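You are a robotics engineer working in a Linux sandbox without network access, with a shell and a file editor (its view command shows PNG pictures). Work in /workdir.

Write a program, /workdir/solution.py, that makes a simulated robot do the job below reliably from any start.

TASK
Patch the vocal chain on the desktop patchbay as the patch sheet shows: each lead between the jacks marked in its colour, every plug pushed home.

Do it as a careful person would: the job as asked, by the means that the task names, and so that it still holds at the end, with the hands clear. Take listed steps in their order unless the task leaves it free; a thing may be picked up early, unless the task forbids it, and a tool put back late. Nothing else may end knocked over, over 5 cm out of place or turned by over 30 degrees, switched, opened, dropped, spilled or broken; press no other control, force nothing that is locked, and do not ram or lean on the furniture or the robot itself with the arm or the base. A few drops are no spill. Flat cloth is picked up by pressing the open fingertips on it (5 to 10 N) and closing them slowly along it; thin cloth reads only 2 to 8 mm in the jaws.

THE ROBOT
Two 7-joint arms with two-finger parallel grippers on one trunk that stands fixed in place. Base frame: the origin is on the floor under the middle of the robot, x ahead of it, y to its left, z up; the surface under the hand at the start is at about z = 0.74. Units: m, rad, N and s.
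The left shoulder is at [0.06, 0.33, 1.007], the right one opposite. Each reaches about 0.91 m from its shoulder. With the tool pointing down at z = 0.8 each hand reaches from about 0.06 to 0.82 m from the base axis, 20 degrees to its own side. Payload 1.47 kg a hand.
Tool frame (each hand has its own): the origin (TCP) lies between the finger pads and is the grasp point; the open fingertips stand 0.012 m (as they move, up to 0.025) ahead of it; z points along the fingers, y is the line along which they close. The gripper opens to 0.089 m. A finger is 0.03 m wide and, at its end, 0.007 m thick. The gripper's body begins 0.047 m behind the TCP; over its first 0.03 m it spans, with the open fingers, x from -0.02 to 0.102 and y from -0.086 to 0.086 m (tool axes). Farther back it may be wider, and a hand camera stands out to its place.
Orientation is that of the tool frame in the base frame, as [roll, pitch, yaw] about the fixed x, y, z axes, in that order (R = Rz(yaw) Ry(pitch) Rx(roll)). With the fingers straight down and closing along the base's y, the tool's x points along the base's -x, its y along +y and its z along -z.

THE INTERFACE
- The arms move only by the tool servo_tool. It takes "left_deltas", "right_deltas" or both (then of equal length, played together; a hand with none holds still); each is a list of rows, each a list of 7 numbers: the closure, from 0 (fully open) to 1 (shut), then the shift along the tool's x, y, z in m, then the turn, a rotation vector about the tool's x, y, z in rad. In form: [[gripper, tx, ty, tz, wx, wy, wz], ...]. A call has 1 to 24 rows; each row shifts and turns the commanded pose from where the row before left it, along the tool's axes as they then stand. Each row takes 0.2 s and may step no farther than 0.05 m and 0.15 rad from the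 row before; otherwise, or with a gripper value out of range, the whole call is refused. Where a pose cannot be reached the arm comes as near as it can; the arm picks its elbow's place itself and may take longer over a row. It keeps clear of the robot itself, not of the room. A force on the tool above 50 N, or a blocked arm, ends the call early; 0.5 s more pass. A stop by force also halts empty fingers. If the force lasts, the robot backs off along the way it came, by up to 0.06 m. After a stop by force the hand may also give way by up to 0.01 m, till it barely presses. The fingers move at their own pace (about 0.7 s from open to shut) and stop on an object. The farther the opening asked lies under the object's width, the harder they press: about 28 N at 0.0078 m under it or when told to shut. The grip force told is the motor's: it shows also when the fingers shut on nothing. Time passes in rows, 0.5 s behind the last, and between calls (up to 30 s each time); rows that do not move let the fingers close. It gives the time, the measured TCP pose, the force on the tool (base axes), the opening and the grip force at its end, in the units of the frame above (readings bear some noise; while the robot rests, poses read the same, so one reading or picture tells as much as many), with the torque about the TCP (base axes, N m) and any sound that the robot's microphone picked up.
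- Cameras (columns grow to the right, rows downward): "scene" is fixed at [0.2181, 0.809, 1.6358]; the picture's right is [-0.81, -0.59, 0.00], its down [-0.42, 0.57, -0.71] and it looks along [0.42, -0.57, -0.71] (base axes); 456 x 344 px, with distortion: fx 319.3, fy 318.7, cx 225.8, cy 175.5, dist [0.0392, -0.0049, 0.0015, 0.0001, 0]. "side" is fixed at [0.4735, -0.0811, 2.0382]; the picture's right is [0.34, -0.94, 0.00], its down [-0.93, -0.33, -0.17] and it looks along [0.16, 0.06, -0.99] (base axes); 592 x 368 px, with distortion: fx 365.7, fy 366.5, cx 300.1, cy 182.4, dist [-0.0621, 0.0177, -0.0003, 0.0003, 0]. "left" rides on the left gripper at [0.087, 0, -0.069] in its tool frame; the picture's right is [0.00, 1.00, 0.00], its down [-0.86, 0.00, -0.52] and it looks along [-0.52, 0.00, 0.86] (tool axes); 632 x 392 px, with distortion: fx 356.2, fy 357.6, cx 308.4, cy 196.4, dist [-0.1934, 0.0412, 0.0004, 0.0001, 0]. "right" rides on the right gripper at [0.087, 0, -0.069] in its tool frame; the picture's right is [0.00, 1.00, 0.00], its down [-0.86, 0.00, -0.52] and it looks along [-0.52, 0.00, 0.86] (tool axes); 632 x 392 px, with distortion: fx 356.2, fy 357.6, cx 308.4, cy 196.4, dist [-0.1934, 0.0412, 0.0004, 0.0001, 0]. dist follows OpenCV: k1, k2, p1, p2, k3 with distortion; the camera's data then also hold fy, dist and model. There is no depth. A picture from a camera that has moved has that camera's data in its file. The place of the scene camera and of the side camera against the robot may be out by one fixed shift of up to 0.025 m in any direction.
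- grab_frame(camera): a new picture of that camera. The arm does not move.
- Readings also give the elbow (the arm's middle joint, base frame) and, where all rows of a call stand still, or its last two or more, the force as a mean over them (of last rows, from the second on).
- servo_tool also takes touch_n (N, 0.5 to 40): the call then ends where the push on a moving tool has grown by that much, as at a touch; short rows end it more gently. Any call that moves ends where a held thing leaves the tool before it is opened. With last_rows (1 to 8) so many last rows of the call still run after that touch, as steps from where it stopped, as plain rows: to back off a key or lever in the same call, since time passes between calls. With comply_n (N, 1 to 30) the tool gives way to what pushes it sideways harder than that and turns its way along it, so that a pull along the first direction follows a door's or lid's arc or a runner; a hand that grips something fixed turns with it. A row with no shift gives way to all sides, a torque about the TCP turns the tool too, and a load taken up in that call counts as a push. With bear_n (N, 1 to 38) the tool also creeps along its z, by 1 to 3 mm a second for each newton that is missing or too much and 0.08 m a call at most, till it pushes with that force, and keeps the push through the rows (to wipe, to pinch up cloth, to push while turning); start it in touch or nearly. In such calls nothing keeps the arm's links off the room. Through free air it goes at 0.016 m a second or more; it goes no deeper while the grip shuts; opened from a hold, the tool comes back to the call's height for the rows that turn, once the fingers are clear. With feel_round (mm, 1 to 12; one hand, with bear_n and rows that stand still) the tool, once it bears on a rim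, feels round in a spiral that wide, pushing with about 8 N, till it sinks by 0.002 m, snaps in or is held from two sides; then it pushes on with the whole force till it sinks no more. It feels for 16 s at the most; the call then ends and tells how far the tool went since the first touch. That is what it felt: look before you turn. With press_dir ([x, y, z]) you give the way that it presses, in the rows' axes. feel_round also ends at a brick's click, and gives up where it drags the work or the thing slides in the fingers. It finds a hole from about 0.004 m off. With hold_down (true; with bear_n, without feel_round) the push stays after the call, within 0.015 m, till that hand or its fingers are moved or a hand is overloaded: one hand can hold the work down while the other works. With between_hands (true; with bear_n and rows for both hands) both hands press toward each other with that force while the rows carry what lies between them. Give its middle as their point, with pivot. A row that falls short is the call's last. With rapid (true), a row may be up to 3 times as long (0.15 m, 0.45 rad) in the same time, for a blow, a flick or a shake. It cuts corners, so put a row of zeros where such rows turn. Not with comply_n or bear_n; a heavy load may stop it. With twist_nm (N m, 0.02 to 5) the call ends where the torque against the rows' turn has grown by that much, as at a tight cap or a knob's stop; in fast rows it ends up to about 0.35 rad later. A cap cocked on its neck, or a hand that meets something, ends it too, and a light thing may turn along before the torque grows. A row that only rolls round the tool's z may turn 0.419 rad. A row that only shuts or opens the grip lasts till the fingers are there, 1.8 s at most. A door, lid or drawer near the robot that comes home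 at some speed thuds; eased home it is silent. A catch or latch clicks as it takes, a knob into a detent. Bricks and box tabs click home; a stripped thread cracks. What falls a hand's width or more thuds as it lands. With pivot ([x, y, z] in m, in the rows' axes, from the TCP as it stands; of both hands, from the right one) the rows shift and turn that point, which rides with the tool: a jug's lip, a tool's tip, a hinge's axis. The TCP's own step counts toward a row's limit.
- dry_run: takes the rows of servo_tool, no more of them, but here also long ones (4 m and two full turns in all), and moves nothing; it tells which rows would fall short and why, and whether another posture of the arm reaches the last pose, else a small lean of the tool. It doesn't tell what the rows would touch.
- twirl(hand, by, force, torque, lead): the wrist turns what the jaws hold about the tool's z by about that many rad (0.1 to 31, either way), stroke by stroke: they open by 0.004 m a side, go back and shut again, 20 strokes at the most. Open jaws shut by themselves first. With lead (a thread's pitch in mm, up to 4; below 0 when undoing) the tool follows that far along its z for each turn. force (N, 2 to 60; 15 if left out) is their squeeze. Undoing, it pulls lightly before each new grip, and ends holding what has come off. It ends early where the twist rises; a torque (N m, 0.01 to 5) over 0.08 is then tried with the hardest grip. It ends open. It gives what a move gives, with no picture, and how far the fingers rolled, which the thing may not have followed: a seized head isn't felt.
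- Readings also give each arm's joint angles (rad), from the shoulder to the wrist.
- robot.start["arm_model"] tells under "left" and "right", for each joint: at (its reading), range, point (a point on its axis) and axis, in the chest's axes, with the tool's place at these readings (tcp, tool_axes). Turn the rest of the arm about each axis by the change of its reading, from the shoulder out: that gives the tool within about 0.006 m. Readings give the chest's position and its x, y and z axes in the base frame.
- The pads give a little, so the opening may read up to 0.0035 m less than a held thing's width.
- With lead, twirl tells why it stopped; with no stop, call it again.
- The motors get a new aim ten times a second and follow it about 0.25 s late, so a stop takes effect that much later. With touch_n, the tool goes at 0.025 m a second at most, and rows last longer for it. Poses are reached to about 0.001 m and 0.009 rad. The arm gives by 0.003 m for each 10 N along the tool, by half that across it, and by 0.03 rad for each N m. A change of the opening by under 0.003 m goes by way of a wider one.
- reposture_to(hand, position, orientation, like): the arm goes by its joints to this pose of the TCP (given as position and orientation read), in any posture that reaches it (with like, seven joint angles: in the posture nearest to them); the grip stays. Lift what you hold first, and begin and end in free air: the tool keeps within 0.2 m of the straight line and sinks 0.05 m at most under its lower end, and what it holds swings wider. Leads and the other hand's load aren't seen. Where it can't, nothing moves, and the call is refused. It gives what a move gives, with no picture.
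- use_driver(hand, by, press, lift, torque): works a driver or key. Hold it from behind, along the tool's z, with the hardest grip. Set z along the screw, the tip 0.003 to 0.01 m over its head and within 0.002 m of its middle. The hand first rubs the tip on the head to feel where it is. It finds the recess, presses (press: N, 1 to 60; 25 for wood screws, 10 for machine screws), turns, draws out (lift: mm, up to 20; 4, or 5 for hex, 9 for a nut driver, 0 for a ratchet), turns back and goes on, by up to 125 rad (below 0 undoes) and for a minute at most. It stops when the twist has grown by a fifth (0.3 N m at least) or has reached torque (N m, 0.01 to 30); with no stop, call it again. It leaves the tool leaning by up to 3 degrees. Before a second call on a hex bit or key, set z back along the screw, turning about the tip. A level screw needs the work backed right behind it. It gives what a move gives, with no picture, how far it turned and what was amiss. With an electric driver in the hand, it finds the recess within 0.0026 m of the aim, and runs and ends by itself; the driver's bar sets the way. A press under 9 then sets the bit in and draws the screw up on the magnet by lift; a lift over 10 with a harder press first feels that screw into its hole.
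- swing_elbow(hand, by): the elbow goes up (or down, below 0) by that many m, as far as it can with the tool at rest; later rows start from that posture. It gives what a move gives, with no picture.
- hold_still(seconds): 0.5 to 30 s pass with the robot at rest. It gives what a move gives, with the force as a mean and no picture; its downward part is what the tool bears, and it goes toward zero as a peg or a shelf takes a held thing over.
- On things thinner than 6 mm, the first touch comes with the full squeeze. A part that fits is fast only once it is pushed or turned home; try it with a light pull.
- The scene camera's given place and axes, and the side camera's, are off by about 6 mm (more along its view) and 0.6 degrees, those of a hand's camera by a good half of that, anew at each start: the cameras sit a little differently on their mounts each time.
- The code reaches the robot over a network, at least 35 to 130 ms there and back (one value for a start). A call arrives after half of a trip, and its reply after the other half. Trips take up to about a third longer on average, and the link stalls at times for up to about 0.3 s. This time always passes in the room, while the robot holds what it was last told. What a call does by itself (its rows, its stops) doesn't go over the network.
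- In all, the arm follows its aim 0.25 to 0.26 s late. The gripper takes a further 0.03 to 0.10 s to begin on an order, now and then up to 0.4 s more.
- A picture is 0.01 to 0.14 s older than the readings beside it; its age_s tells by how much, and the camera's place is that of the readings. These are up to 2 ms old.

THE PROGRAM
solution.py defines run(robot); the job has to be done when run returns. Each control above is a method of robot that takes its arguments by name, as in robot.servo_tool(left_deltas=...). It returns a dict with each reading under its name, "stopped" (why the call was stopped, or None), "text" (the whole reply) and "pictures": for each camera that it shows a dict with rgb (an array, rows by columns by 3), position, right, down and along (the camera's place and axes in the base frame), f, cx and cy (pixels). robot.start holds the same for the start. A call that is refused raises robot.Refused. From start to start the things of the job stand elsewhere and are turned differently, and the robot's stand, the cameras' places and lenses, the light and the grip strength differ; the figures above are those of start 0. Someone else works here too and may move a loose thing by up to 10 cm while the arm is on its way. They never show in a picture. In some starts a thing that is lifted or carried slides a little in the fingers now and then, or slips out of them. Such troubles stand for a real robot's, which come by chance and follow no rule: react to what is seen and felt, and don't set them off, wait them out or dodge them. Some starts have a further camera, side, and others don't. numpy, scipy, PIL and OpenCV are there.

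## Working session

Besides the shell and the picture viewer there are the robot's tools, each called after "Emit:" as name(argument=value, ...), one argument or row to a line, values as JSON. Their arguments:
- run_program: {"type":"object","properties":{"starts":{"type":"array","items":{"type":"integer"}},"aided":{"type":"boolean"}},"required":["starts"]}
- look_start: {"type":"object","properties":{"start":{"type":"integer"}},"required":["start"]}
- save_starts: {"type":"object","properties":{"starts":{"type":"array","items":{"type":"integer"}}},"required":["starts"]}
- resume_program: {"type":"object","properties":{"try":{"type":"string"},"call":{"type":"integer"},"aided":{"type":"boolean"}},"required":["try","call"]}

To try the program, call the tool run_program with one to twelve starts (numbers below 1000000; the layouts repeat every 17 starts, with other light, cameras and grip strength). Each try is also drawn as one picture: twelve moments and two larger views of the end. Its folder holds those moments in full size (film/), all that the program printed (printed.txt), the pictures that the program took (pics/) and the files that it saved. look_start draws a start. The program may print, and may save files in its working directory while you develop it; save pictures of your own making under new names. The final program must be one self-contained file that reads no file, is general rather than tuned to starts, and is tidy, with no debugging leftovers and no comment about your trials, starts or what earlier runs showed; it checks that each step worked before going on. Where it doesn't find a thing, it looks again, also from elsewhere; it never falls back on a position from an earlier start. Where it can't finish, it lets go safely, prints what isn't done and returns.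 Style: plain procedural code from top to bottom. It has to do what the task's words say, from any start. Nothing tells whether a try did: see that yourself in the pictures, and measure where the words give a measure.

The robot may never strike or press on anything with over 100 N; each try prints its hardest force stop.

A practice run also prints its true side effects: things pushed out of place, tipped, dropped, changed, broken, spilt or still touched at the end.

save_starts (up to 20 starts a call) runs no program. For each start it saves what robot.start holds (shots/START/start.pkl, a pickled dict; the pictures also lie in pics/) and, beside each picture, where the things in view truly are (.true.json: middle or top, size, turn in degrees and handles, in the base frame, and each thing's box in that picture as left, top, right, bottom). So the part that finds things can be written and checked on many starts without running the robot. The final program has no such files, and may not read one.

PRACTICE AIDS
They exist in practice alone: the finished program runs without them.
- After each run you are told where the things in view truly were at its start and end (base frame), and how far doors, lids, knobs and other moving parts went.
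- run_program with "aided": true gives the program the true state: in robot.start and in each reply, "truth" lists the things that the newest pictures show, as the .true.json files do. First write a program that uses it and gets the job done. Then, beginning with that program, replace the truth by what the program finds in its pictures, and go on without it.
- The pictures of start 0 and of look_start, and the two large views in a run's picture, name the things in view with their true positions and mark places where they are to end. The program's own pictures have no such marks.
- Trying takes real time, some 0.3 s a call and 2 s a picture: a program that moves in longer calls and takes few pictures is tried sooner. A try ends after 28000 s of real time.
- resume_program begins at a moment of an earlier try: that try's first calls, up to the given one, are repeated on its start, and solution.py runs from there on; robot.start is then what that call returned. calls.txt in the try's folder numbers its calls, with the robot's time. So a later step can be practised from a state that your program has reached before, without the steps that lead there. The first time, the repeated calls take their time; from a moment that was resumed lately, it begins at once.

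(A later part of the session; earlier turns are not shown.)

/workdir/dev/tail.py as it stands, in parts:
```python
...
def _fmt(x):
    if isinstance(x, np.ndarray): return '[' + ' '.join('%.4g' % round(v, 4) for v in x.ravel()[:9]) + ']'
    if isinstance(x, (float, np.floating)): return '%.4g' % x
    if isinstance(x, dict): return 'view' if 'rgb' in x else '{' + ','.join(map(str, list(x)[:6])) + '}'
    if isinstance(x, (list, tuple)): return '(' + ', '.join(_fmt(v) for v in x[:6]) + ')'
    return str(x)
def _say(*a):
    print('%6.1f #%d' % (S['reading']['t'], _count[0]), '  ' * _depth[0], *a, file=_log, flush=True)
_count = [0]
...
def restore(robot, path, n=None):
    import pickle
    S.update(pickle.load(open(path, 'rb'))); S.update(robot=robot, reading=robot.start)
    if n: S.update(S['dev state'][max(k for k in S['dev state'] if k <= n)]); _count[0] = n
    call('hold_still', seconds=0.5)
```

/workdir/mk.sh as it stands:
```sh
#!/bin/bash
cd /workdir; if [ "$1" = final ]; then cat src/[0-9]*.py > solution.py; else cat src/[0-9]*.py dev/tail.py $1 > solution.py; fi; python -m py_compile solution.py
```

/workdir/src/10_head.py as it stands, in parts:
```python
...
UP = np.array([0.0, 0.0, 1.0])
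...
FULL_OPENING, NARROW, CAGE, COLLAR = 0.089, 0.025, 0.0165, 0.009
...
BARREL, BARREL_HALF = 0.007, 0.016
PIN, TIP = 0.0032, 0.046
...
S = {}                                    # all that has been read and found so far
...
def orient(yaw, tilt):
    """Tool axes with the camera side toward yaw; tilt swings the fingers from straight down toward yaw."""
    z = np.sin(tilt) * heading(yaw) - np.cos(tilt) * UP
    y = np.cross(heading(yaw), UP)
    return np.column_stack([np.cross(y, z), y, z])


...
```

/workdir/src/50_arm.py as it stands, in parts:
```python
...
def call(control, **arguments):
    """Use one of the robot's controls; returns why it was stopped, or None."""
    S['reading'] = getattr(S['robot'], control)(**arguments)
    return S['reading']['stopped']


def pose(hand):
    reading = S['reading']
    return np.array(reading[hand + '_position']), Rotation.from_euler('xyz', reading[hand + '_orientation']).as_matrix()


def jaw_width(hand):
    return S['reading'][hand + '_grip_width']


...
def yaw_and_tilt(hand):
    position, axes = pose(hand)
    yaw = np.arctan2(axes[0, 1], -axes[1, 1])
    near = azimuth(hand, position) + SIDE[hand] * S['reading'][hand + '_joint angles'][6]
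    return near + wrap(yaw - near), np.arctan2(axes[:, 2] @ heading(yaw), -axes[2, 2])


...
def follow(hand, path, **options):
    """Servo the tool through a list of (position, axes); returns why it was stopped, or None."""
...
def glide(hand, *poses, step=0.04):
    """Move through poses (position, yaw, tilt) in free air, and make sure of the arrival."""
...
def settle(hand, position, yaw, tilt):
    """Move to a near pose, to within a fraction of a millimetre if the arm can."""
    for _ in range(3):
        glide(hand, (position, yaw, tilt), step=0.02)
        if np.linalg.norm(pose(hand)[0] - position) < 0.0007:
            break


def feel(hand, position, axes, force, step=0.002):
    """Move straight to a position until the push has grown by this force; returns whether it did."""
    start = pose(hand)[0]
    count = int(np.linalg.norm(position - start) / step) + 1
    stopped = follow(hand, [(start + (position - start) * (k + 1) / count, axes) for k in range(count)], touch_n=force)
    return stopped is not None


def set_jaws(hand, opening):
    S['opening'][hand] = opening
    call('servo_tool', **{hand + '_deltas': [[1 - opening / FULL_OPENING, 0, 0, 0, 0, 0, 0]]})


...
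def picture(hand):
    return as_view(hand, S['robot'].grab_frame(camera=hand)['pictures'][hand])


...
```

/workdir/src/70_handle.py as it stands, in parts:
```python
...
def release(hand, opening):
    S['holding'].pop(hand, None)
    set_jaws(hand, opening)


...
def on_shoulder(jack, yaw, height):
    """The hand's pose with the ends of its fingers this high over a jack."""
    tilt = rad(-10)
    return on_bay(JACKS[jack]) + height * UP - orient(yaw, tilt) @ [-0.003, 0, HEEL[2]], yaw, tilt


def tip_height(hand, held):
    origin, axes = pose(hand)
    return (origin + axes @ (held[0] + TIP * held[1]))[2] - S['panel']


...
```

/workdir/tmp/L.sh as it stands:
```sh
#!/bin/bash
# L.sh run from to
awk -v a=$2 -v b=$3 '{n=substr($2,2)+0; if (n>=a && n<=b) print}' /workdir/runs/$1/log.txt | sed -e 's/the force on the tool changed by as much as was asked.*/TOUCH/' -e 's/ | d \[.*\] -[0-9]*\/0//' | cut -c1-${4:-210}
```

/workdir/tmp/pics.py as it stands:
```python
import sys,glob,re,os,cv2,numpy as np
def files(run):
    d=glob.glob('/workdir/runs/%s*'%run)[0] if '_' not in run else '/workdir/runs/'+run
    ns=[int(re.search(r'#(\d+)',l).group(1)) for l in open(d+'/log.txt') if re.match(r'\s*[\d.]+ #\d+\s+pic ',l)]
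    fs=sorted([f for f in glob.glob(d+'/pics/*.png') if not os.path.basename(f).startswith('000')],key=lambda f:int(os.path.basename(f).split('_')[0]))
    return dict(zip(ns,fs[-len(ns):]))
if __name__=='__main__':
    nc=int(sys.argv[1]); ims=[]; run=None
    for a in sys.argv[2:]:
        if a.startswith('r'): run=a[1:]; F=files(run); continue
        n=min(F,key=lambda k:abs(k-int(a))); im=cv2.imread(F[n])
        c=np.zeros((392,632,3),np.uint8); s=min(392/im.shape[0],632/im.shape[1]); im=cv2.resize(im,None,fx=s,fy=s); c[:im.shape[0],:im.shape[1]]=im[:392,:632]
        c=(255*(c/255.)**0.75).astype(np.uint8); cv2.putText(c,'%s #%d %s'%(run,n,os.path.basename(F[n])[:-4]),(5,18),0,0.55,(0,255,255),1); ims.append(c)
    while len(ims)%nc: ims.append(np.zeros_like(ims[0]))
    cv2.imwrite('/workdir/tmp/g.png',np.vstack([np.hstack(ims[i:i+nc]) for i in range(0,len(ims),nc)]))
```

View /workdir/tmp/g.png

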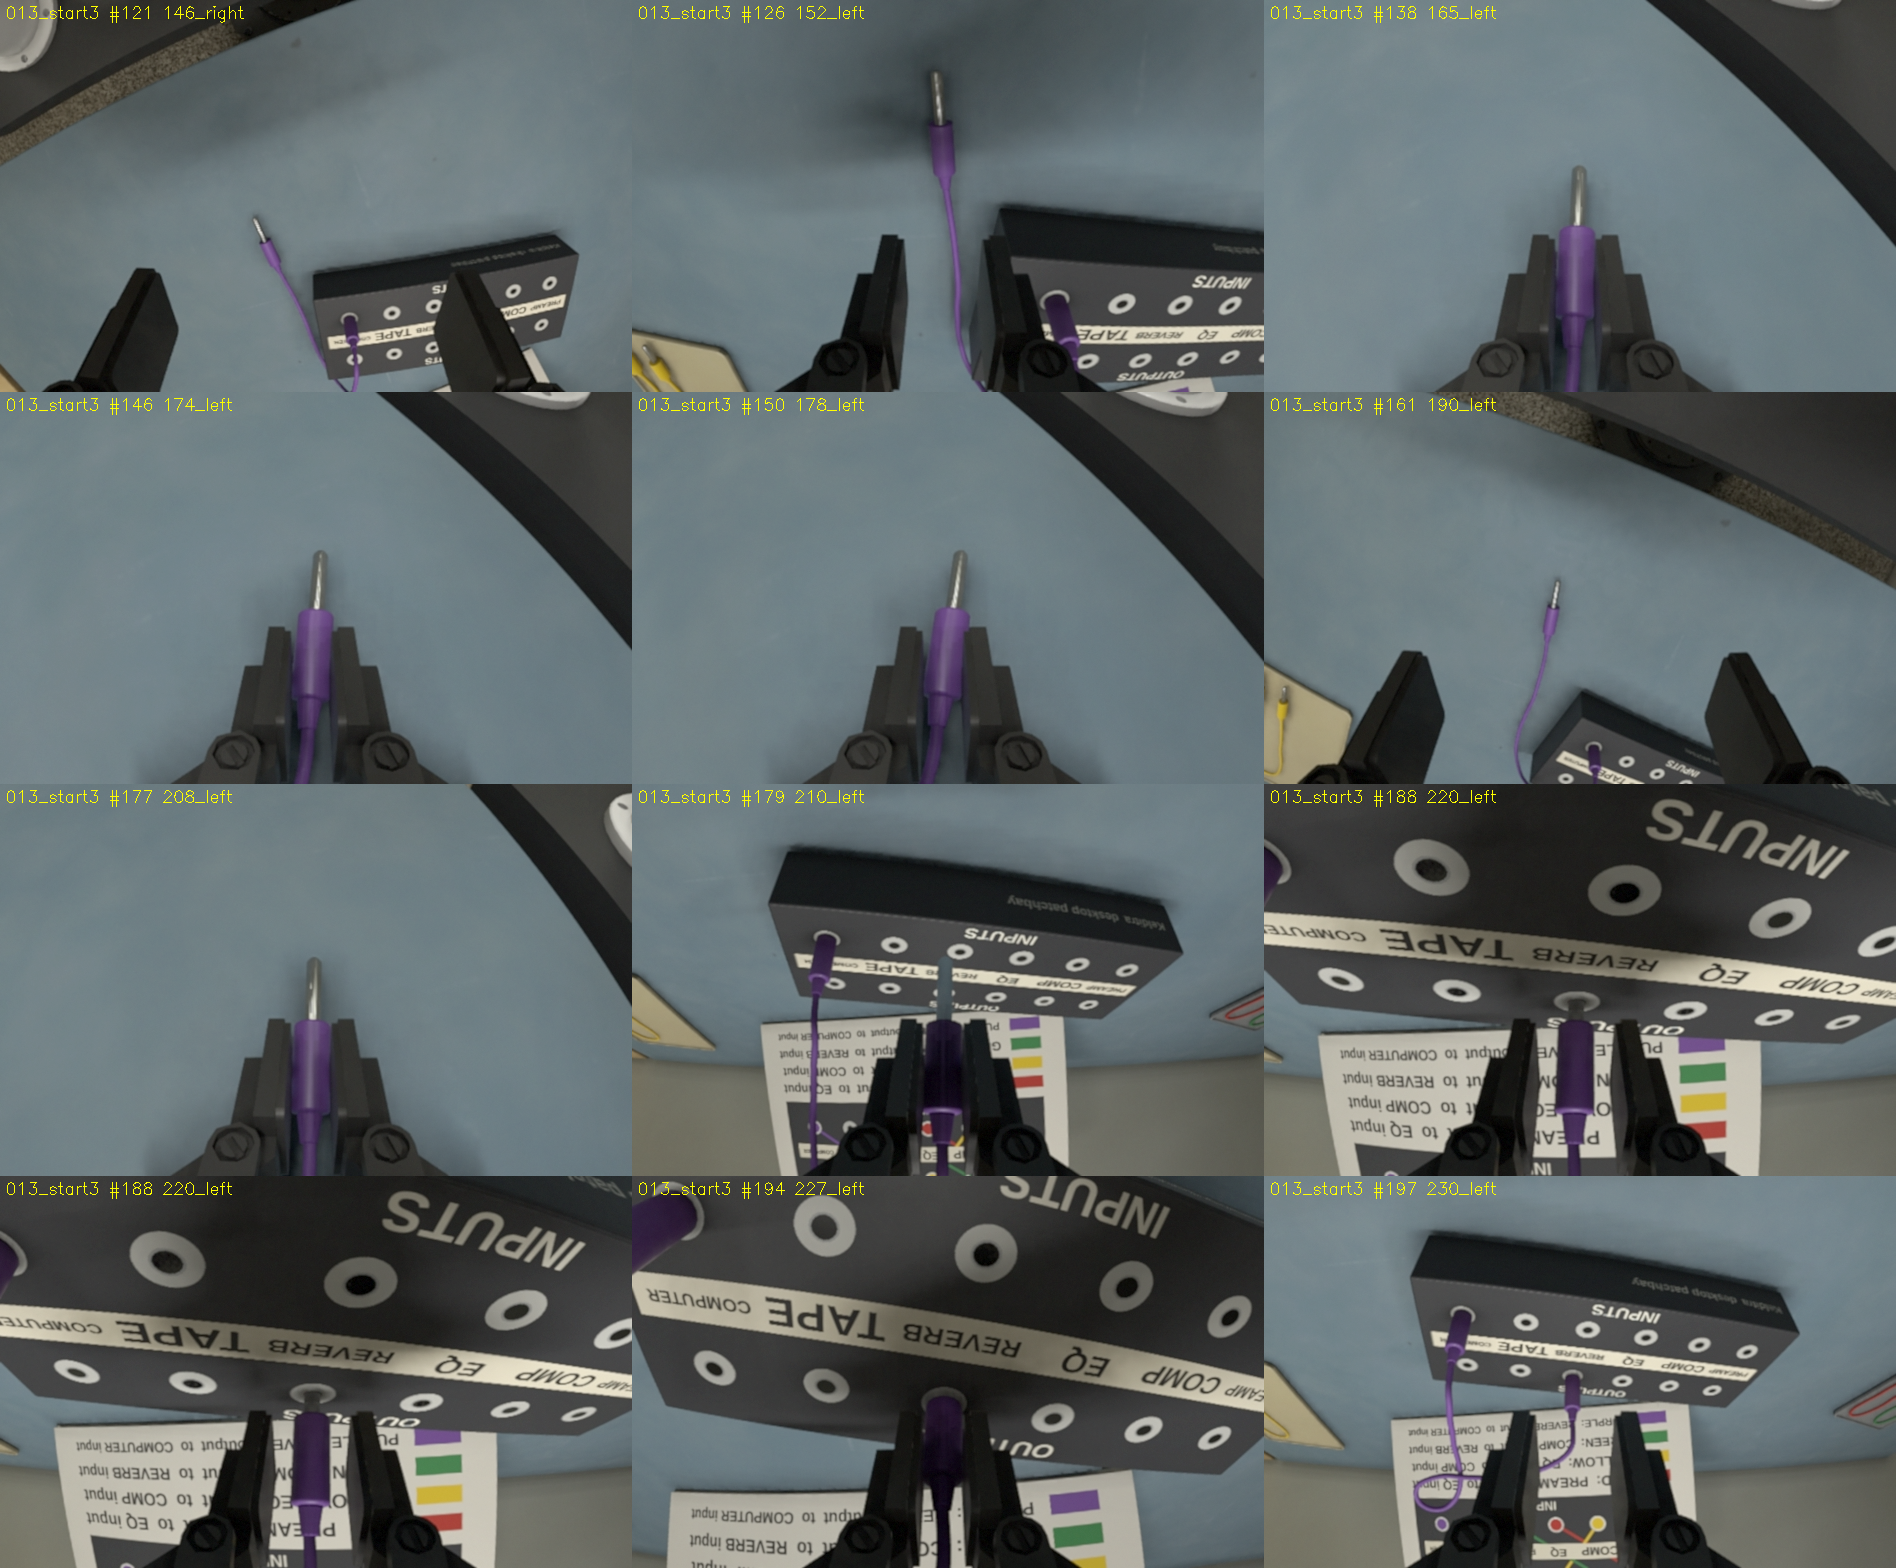

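```bash
cd /workdir; tmp/L.sh 013_start3 428 446 230; tmp/L.sh 013_start3 572 593 230; python tmp/pics.py 3 r013_start3 406 430 433 438 443 446 508 575 578 584 590 593
```

```text
 628.6 #428      . servo l 1  [0.5703 0.0186 0.863] [-181 -18] F [0.3, 0.1, 0.2] w 0.0141 q [0.4 0.4 0.2 1.9 -0.4 0.6 -2.2]  
 629.4 #429      . servo l 1  [0.5712 0.0178 0.862] [-181 -18] F [-0.1, 0.8, 0.4] w 0.0141 q [0.4 0.4 0.2 1.9 -0.5 0.6 -2.2]  
 632.0 #430      . servo l 13 {'touch_n': 5} [0.5708 0.018 0.8569] [-181 -18] F [-0.3, 1.5, 1.1] w 0.0141 q [0.4 0.4 0.2 1.9 -0.5 0.6 -2.2] stopped in row 10 (left hand): TOUCH
 632.0 #431      pic left y [0.529 0.076 0.8] -97/1 | y [0.582 0.018 0.828] -12/2 intool [-0.0016 -0.0001 0.0313]
 632.0 #431      = plug_between_fingers (yellow) -> ([-0.001 0.0001 0.0193], [0.1141 -0.0052 0.9934])
 635.9 #432      . servo l 3 {'bear_n': 10} [0.5693 0.0188 0.8407] [-180 -19] F [-0.8, 0.6, -0.1] w 0.0141 q [0.4 0.4 0.2 2 -0.5 0.5 -2.2] stopped in row 3 (left hand): it sank and bears again, or is held from two sides; the comma
 637.9 #433      . servo l 7 {'touch_n': 25} [0.57 0.0184 0.8396] [-181 -18] F [-5.9, 4.3, 14.6] w 0.0141 q [0.4 0.4 0.2 1.9 -0.5 0.6 -2.2]  
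 639.3 #434      . servo l 1  [0.5703 0.0179 0.8396] [-181 -18] F [-0.7, 0.4, 0.3] w 0.025 q [0.4 0.4 0.2 1.9 -0.5 0.6 -2.2]  
 639.3 #435      pic left y [0.529 0.075 0.8] -97/1 | y [0.581 0.019 0.811] -12/1 intool [-0.0011 0.0013 0.0309]
 639.3 #435    < insert 0.04305 cpu 0.6
 639.3 #435    > press_home (left, (output, 3), 0.04305)
 641.2 #436      . servo l 5  [0.5731 0.0191 0.8586] [-181 -9] F [-0.2, 0.2, 0.2] w 0.025 q [0.3 0.5 0.3 1.8 -0.3 0.8 -2.4]  
 642.0 #437      . servo l 1  [0.5738 0.0195 0.8677] [-180 -10] F [0.1, 0.4, 0.0] w 0.025 q [0.3 0.5 0.3 1.8 -0.3 0.8 -2.4]  
 642.8 #438      . servo l 1  [0.5745 0.0174 0.8696] [-181 -10] F [0.3, -0.2, 0.3] w 0.025 q [0.3 0.5 0.3 1.8 -0.3 0.8 -2.4]  
 643.6 #439      . servo l 1  [0.5733 0.0191 0.8684] [-181 -10] F [-0.2, -0.6, 0.2] w 0.025 q [0.3 0.5 0.3 1.8 -0.3 0.8 -2.4]  
 644.6 #440      . servo l 1  [0.5733 0.0191 0.8683] [-181 -10] F [-0.8, 0.4, 0.2] w 0.0095 q [0.3 0.5 0.3 1.8 -0.3 0.8 -2.4]  
 650.0 #441      . servo l 24 {'touch_n': 28} [0.5744 0.0182 0.851] [-180 -11] F [-2.1, 1.3, 9.4] w 0.0134 q [0.3 0.5 0.3 1.8 -0.3 0.7 -2.3]  
 651.7 #442      . servo l 5 {'touch_n': 28} [0.5747 0.0185 0.8396] [-181 -10] F [0.9, 0.2, 9.9] w 0.0134 q [0.3 0.5 0.3 1.8 -0.4 0.7 -2.3]  
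 651.7 #443      pic left y [0.529 0.075 0.8] -97/1 | y [0.581 0.018 0.804] -9/0 intool [-0 -0.0006 0.0362]
 653.1 #444      . servo l 1  [0.5744 0.0187 0.8395] [-181 -10] F [-0.3, 0.4, 0.2] w 0.0248 q [0.3 0.5 0.3 1.8 -0.4 0.7 -2.3]  
 653.1 #444    < press_home -0.01021 cpu 0.1
 655.9 #445    . servo l 11  [0.4231 0.0197 0.9452] [-181 -24] F [0.2, -0.7, -0.2] w 0.0248 q [0.5 -0.1 0.3 2.4 -0.4 0.7 -2.1]  
 655.9 #446    pic left y [0.529 0.076 0.8] -97/1 | y [0.58 0.018 0.804] -9/0
 655.9 #446  > patch (red, (input, 3))
 655.9 #446    > search_plugs (red)
 845.4 #572      . servo r 20  [0.4413 0.1404 0.9179] [169 -25] F [-0.6, -0.7, -0.3] w 0.0137 q [0.6 0.4 0.5 1.7 -0.7 1 -1.5]  
 845.4 #573      pic right r [0.457 0.137 0.889] 87/2 | r [0.52 0.03 0.8] -100/0 intool [-0.0025 -0.0001 0.0327]
 845.4 #573      = bay_in_place () -> True
 845.4 #573      = plug_between_fingers (red) -> ([-0.0064 -0.0001 0.024], [0.421 -0.0112 0.907])
 848.4 #574      . servo r 11  [0.5831 0.114 0.8746] [169 -25] F [0.0, -0.1, 0.2] w 0.0137 q [0.5 0.7 0.4 1.4 -0.8 0.9 -1.7]  
 848.4 #575      pic right r [0.599 0.111 0.845] 87/1 | r [0.52 0.03 0.8] -100/0 intool [-0.0026 0.0007 0.0333]
 848.4 #575      = bay_in_place () -> True
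 848.4 #575      = plug_between_fingers (red) -> ([-0.0065 -0 0.0242], [0.4306 -0.0105 0.9025])
 849.4 #576      . servo r 1  [0.5823 0.1129 0.8621] [169 -24] F [-0.5, 0.4, -0.1] w 0.0137 q [0.5 0.7 0.4 1.4 -0.8 0.9 -1.7]  
 850.2 #577      . servo r 1  [0.5823 0.1129 0.8633] [169 -25] F [-0.2, 1.2, -0.6] w 0.0137 q [0.5 0.7 0.4 1.4 -0.8 0.9 -1.7]  
 850.9 #578      . servo r 1  [0.5832 0.1137 0.8621] [169 -24] F [-0.3, 0.2, -0.9] w 0.0137 q [0.5 0.7 0.4 1.4 -0.8 0.9 -1.7]  
 854.1 #579      . servo r 13 {'touch_n': 5} [0.5831 0.1125 0.8504] [169 -25] F [0.4, -1.2, -0.3] w 0.0137 q [0.5 0.7 0.4 1.4 -0.8 0.9 -1.7]  
 856.9 #580      . servo r 11 {'touch_n': 25} [0.5831 0.1127 0.8395] [169 -25] F [-5.5, -6.7, 14.9] w 0.014 q [0.5 0.8 0.3 1.5 -0.8 0.9 -1.7]  
 858.7 #581      . servo r 1  [0.5826 0.1125 0.8395] [169 -25] F [0.3, 0.5, 0.2] w 0.0247 q [0.5 0.7 0.3 1.5 -0.8 0.9 -1.7]  
 858.7 #582      pic right r [0.598 0.109 0.811] 87/1 | r [0.52 0.03 0.8] -100/0 intool [-0.0022 -0.0004 0.0322]
 858.7 #582    < insert 0.04282 cpu 0.4
 858.7 #582    > press_home (right, (output, 1), 0.04282)
 860.6 #583      . servo r 6  [0.5918 0.1112 0.858] [169 -9] F [-0.2, 0.6, -0.3] w 0.0247 q [0.4 0.9 0.5 1.2 -0.5 1.1 -2]  
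 861.4 #584      . servo r 1  [0.5905 0.1104 0.8673] [169 -10] F [-0.4, 0.4, -0.3] w 0.0247 q [0.4 0.8 0.5 1.2 -0.6 1.1 -2]  
 862.1 #585      . servo r 1  [0.5913 0.111 0.8688] [169 -10] F [0.6, -1.0, 0.1] w 0.0247 q [0.4 0.8 0.5 1.2 -0.6 1.1 -2]  
 862.9 #586      . servo r 1  [0.5902 0.1104 0.8691] [169 -10] F [0.7, 0.1, -0.4] w 0.0247 q [0.4 0.8 0.5 1.2 -0.5 1.1 -2]  
 863.9 #587      . servo r 1  [0.5906 0.1106 0.8689] [169 -10] F [-0.6, -0.6, 1.1] w 0.0096 q [0.4 0.8 0.5 1.2 -0.5 1.1 -2]  
 869.2 #588      . servo r 24 {'touch_n': 28} [0.5906 0.1114 0.8523] [169 -11] F [-1.8, -2.5, 10.1] w 0.0137 q [0.4 0.9 0.5 1.2 -0.6 1.1 -1.9]  
 871.1 #589      . servo r 6 {'touch_n': 28} [0.5916 0.1109 0.8416] [169 -10] F [-0.6, -2.9, 11.7] w 0.0137 q [0.4 0.9 0.5 1.2 -0.6 1.1 -1.9]  
 871.1 #590      pic right r [0.599 0.109 0.81] 87/1 | r [0.52 0.03 0.8] -100/0 intool [-0.0017 -0.0004 0.0323]
 872.6 #591      . servo r 1  [0.5914 0.1107 0.8412] [169 -10] F [-0.5, -0.5, -0.2] w 0.0254 q [0.4 0.9 0.5 1.2 -0.6 1.1 -1.9]  
 872.6 #591    < press_home -0.008207 cpu 0.0
 875.4 #592    . servo r 11  [0.4435 0.1397 0.943] [169 -25] F [0.0, 0.1, -0.2] w 0.0254 q [0.6 0.4 0.5 1.7 -0.7 1.1 -1.6]  
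 875.4 #593    pic right r [0.598 0.109 0.81] 87/1 | r [0.52 0.03 0.8] -100/0
```

View /workdir/tmp/g.png

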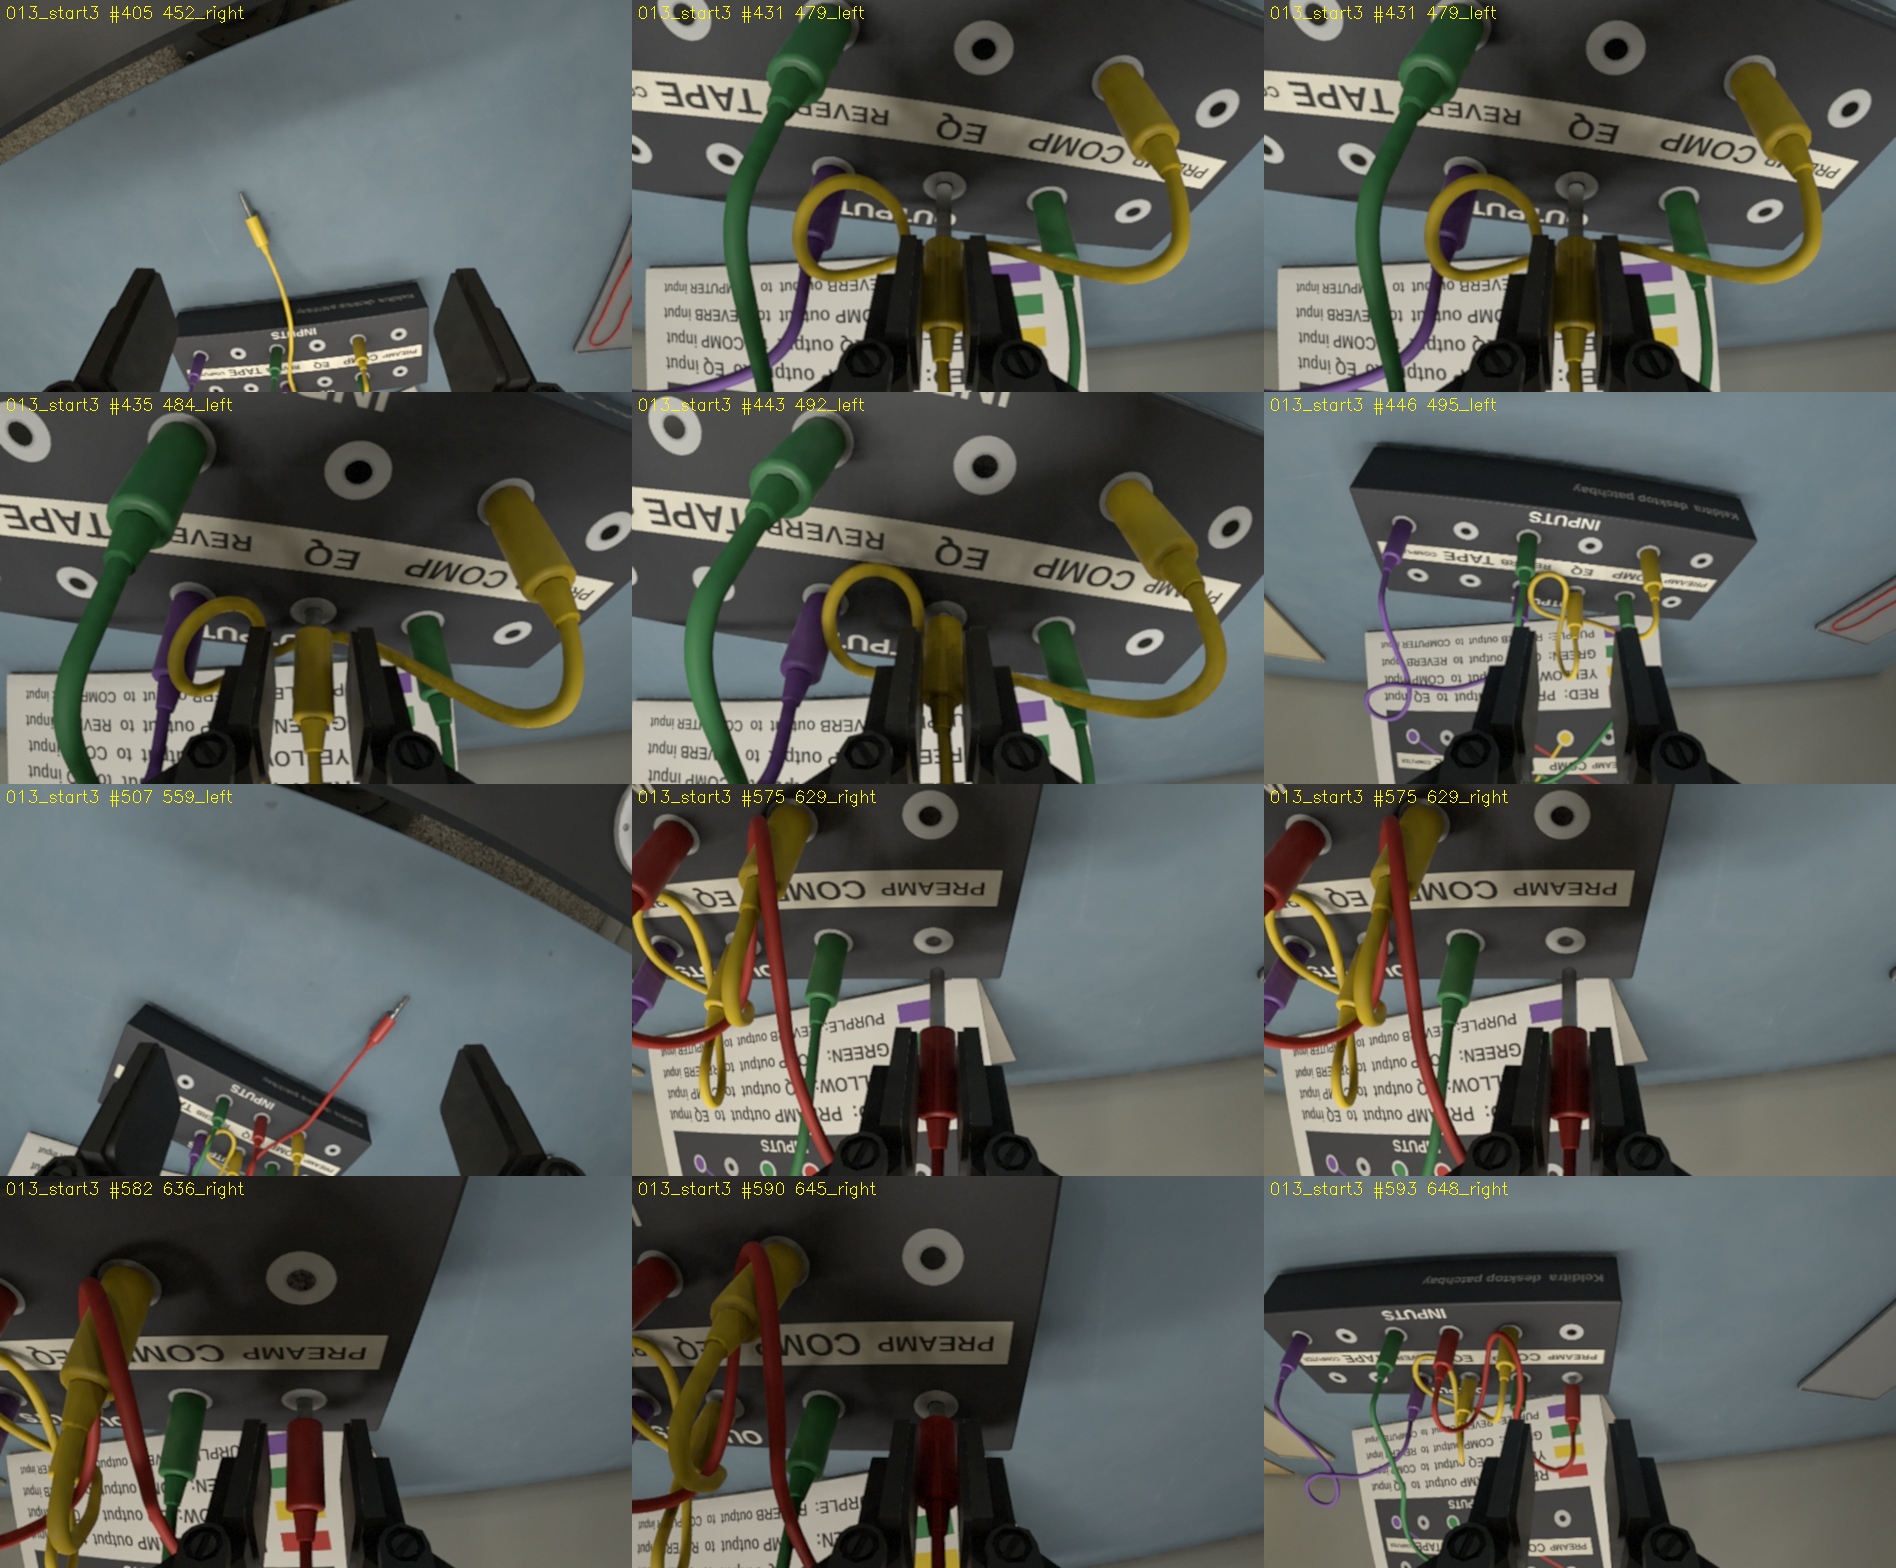

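```bash
cd /workdir; cat > dev/x3.py <<'EOF'
def run(robot):
    restore(robot, '/workdir/runs/013_start3/state.pkl', 185)
    S['dev name']='purple'; h='left'; S['opening'][h]=0.0; jack=('output',4)
    held=(np.array([-0.007,0,0.0252]),np.array([0.4836,0.0262,0.8748]))
    p0,R=pose(h); yaw,tilt=yaw_and_tilt(h)
    def rep(tag):
        r=S['reading']; picture(h); z=[t['centre'][2] for t in S['dev truth'][_count[0]] if 'purple patch plug' in t['name'] and t['centre'][0]>0.55]
        print(tag,'tip %.1f'%(1000*tip_height(h,held)),z,_fmt(pose(h)[0]),r[h+'_ft_force'],jaw_width(h),(r['stopped'] or '')[:30])
    def bear(n,rows=5,**k):
        call('servo_tool', left_deltas=[[1,0,0,0,0,0,0]]*rows, bear_n=n, press_dir=(-UP@pose(h)[1]).tolist(),**k); _say(S['reading']['text'][:300])
    def pull():
        for k in range(6):
            follow(h,[(pose(h)[0]+0.005*UP,R)]*3); _say('pull')
            if tip_height(h,held)>-0.012: break
        settle(h,p0,yaw,tilt); rep('pulled')
    rep('start')
    bear(25); rep('bear25')
    bear(25); rep('bear25 again')
    pull()
    feel(h,p0-0.042*UP,R,28,step=0.002); rep('touch28')
    pull()
    bear(25,10,comply_n=2); rep('bear25 comply')
    pull()
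    feel(h,p0-0.02*UP,R,12,step=0.002); rep('touch12')
    release(h,NARROW); top=tip_height(h,held)+TIP+BARREL_HALF
    glide(h,(pose(h)[0]+0.03*UP,yaw,tilt),on_shoulder(jack,yaw,top+0.006),step=0.015); settle(h,*on_shoulder(jack,yaw,top+0.006))
    set_jaws(h,COLLAR); pos,_,t=on_shoulder(jack,yaw,0)
    H=lambda: print('height %.1f'%(1000*(pose(h)[0][2]-pos[2])),end=' ')
    feel(h,pos+0.02*UP,orient(yaw,t),4,step=0.001); H(); rep('touch')
    set_jaws(h,0.0); H(); rep('shut')
    bear(28); H(); rep('bear28')
    bear(28); H(); rep('bear28')
    set_jaws(h,NARROW); rep('open')
EOF
./mk.sh dev/x3.py
```

```text
(no output)
```

Emit:
resume_program(
  try="013_start3",
  call=185,
  aided=true,
)

```text
start 3: the program ran to its end; ended at 320 s after 58 calls; force stops 0; side effects: pb bay is still touched; picture: runs/014_start3/film.png
truly, at the start (base frame, m): green patch lead middle [0.713, 0.526, 0.747]; green patch plug middle [0.608, 0.593, 0.751], turned -113.0 degrees; green patch plug middle [0.592, 0.556, 0.751], turned -114.0 degrees; red patch lead middle [0.68, 0.45, 0.747]; red patch plug middle [0.575, 0.518, 0.751], turned -113.0 degrees; red patch plug middle [0.559, 0.48, 0.751], turned -114.0 degrees; purple patch lead middle [0.777, -0.477, 0.747]; purple patch plug middle [0.659, -0.438, 0.751], turned -99.0 degrees; purple patch plug middle [0.652, -0.478, 0.751], turned -99.0 degrees; yellow patch lead middle [0.764, -0.558, 0.747]; yellow patch plug middle [0.646, -0.519, 0.751], turned -99.0 degrees; yellow patch plug middle [0.64, -0.559, 0.751], turned -99.0 degrees; desktop patchbay middle [0.546, 0.002, 0.767], turned -101.0 degrees
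truly, at the end (base frame, m): green patch lead middle [0.713, 0.526, 0.747]; green patch plug middle [0.608, 0.593, 0.751], turned -113.0 degrees; green patch plug middle [0.592, 0.556, 0.751], turned -114.0 degrees; red patch lead middle [0.68, 0.45, 0.747]; red patch plug middle [0.575, 0.518, 0.751], turned -113.0 degrees; red patch plug middle [0.559, 0.48, 0.751], turned -114.0 degrees; purple patch lead middle [0.557, -0.134, 0.83]; purple patch plug middle [0.49, -0.103, 0.8], turned -92.0 degrees; purple patch plug middle [0.597, -0.018, 0.801], turned 180.0 degrees; yellow patch lead middle [0.764, -0.558, 0.747]; yellow patch plug middle [0.646, -0.519, 0.751], turned -99.0 degrees; yellow patch plug middle [0.64, -0.559, 0.751], turned -99.0 degrees; desktop patchbay middle [0.542, 0.004, 0.767], turned -101.0 degrees; patch sheet middle [0.823, -0.075, 0.873], turned -82.0 degrees
start tip -7.6 [0.822] [0.5533 -0.027 0.8505] [1.1, 1.3, 0.2] 0.014 
bear25 tip -19.4 [0.811] [0.5542 -0.0277 0.8383] [-5.8, 7.7, 20.1] 0.014 
bear25 again tip -33.6 [0.8] [0.5538 -0.0268 0.8241] [-4.1, 8.0, 16.4] 0.014 
pulled tip -8.6 [0.825] [0.5532 -0.0266 0.8495] [-2.2, -2.1, -1.6] 0.0137 
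touch28 tip -34.5 [0.802] [0.5556 -0.0265 0.8233] [-8.0, 5.8, 22.9] 0.0137 
pulled tip -7.1 [0.829] [0.5531 -0.0276 0.851] [0.1, 0.2, 1.4] 0.0137 
bear25 comply tip -34.8 [0.802] [0.5544 -0.0265 0.8231] [-2.7, 3.0, 23.4] 0.0138 
pulled tip -6.9 [0.83] [0.5534 -0.0276 0.8511] [-1.1, -0.1, 1.7] 0.0141 
touch12 tip -7.3 [0.829] [0.5543 -0.0267 0.8507] [-1.2, 0.9, 2.1] 0.0141 stopped in row 6 (left hand): 
height 18.9 touch tip -24.1 [0.801] [0.5638 -0.0255 0.8364] [0.5, 0.1, -0.5] 0.0098 
height 19.0 shut tip -24.0 [0.801] [0.5638 -0.0255 0.8365] [0.4, 0.4, 0.1] 0.0004 
height 3.0 bear28 tip -40.0 [0.801] [0.5644 -0.0268 0.8205] [-6.9, 6.6, 22.7] 0.0004 
height 3.0 bear28 tip -40.0 [0.801] [0.5649 -0.0272 0.8205] [-8.6, 8.7, 27.7] 0.0004 
open tip -39.2 [0.801] [0.5655 -0.0275 0.8213] [0.2, -0.8, 3.3] 0.0248
```

```bash
cd /workdir; python - <<'EOF'
s=open('dev/x3.py').read()
i=s.index("    bear(25); rep('bear25')"); j=s.index("    feel(h,p0-0.02*UP")
s=s[:i]+s[j:]
s=s.replace("feel(h,p0-0.02*UP,R,12,step=0.002)","feel(h,p0-0.022*UP,R,10,step=0.002)")
s=s.replace("    bear(28); H(); rep('bear28')\n    bear(28); H(); rep('bear28')\n","    for n in (15,22,28): bear(n,comply_n=2); H(); rep('bear%d'%n)\n    bear(4); H(); rep('bear4')\n")
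open('dev/x4.py','w').write(s)
EOF
./mk.sh dev/x4.py; grep -A3 "bear_n" runs/014_start3/log.txt | cut -c1-330 | head -30
```

```text
 259.1 #188  . servo l 5 {'bear_n': 25} [0.5542 -0.0277 0.8383] [-181 -30] F [-5.8, 7.7, 20.1] w 0.014 q [0.3 0.5 0.4 2 -1.1 0.6 -1.6]  chest axes: [[1.0, 0.0, 0.0005], [0.0, 1.0, -0.0002], [-0.0005, 0.0002, 1.0]]
 259.1 #188  t: 259.1
left_position: [0.5542, -0.0277, 0.8383]
left_orientation: [-3.138, 0.525, 3.133]
--
 260.8 #190  . servo l 5 {'bear_n': 25} [0.5538 -0.0268 0.8241] [-181 -30] F [-4.1, 8.0, 16.4] w 0.014 q [0.3 0.5 0.4 2 -1.1 0.5 -1.6]  heard: snap
 260.8 #190  t: 260.8
left_position: [0.5538, -0.0268, 0.8241]
left_orientation: [-3.136, 0.522, 3.135]
--
 287.2 #214  . servo l 10 {'bear_n': 25} [0.5544 -0.0265 0.8231] [-181 -30] F [-2.7, 3.0, 23.4] w 0.0138 q [0.3 0.5 0.4 1.9 -1.1 0.5 -1.6]  chest axes: [[1.0, 0.0, 0.0005], [0.0, 1.0, -0.0001], [-0.0005, 0.0001, 1.0]]
 287.2 #214  t: 287.2
left_position: [0.5544, -0.0265, 0.8231]
left_orientation: [3.14, 0.515, 3.129]
--
 316.3 #238  . servo l 5 {'bear_n': 28} [0.5644 -0.0268 0.8205] [-182 -10] F [-6.9, 6.6, 22.7] w 0.0004 q [0.2 0.7 0.6 1.7 -0.6 0.8 -2.1]  chest axes: [[1.0, 0.0, 0.0006], [0.0, 1.0, -0.0002], [-0.0006, 0.0002, 1.0]]
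 316.3 #238  t: 316.3
left_position: [0.5644, -0.0268, 0.8205]
left_orientation: [-3.14, 0.178, 3.115]
--
 318.0 #240  . servo l 5 {'bear_n': 28} [0.5649 -0.0272 0.8205] [-182 -10] F [-8.6, 8.7, 27.7] w 0.0004 q [0.2 0.7 0.6 1.7 -0.6 0.8 -2.1]  chest axes: [[1.0, 0.0, 0.0007], [0.0, 1.0, -0.0002], [-0.0007, 0.0002, 1.0]]
 318.0 #240  t: 318.0
left_position: [0.5649, -0.0272, 0.8205]
left_orientation: [-3.14, 0.178, 3.115]
```

Emit:
resume_program(
  try="013_start3",
  call=185,
  aided=true,
)

```text
start 3: the program ran to its end; ended at 279 s after 24 calls; force stops 0; side effects: none; picture: runs/015_start3/film.png
truly, at the start (base frame, m): green patch lead middle [0.713, 0.526, 0.747]; green patch plug middle [0.608, 0.593, 0.751], turned -113.0 degrees; green patch plug middle [0.592, 0.556, 0.751], turned -114.0 degrees; red patch lead middle [0.68, 0.45, 0.747]; red patch plug middle [0.575, 0.518, 0.751], turned -113.0 degrees; red patch plug middle [0.559, 0.48, 0.751], turned -114.0 degrees; purple patch lead middle [0.777, -0.477, 0.747]; purple patch plug middle [0.659, -0.438, 0.751], turned -99.0 degrees; purple patch plug middle [0.652, -0.478, 0.751], turned -99.0 degrees; yellow patch lead middle [0.764, -0.558, 0.747]; yellow patch plug middle [0.646, -0.519, 0.751], turned -99.0 degrees; yellow patch plug middle [0.64, -0.559, 0.751], turned -99.0 degrees; desktop patchbay middle [0.546, 0.002, 0.767], turned -101.0 degrees
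truly, at the end (base frame, m): green patch lead middle [0.713, 0.526, 0.747]; green patch plug middle [0.608, 0.593, 0.751], turned -113.0 degrees; green patch plug middle [0.592, 0.556, 0.751], turned -114.0 degrees; red patch lead middle [0.68, 0.45, 0.747]; red patch plug middle [0.575, 0.518, 0.751], turned -113.0 degrees; red patch plug middle [0.559, 0.48, 0.751], turned -114.0 degrees; purple patch lead middle [0.57, -0.102, 0.875]; purple patch plug middle [0.493, -0.105, 0.8], turned -92.0 degrees; purple patch plug middle [0.571, -0.026, 0.8], turned -13.0 degrees; yellow patch lead middle [0.764, -0.558, 0.747]; yellow patch plug middle [0.646, -0.519, 0.751], turned -99.0 degrees; yellow patch plug middle [0.64, -0.559, 0.751], turned -99.0 degrees; desktop patchbay middle [0.546, 0.002, 0.767], turned -101.0 degrees; patch sheet middle [0.823, -0.075, 0.873], turned -82.0 degrees
start tip -7.6 [0.822] [0.5533 -0.027 0.8505] [1.1, 1.3, 0.2] 0.014 
touch12 tip -18.7 [0.811] [0.5527 -0.0272 0.8393] [0.0, 1.6, 1.4] 0.014 stopped in row 11 (left hand):
height 43.5 touch tip 0.5 [0.811] [0.5648 -0.0269 0.861] [0.2, 0.1, 0.8] 0.01 stopped in row 9 (left hand): 
height 43.9 shut tip 0.9 [0.811] [0.5647 -0.0269 0.8614] [-0.2, -0.8, 0.3] 0.0084 
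height 42.9 bear15 tip -0.2 [0.81] [0.565 -0.0276 0.8604] [-1.3, 1.5, 12.0] 0.0084 
height 32.6 bear22 tip -10.5 [0.8] [0.5645 -0.027 0.8501] [-1.9, 2.2, 17.6] 0.0084 
height 32.4 bear28 tip -10.7 [0.8] [0.5643 -0.0268 0.8499] [-1.2, 2.2, 26.7] 0.0084 
height 32.6 bear4 tip -10.5 [0.8] [0.5629 -0.0257 0.8501] [4.5, -5.1, 4.1] 0.0084 
open tip -10.5 [0.8] [0.5631 -0.0258 0.8501] [-1.0, 0.8, -0.4] 0.025
```

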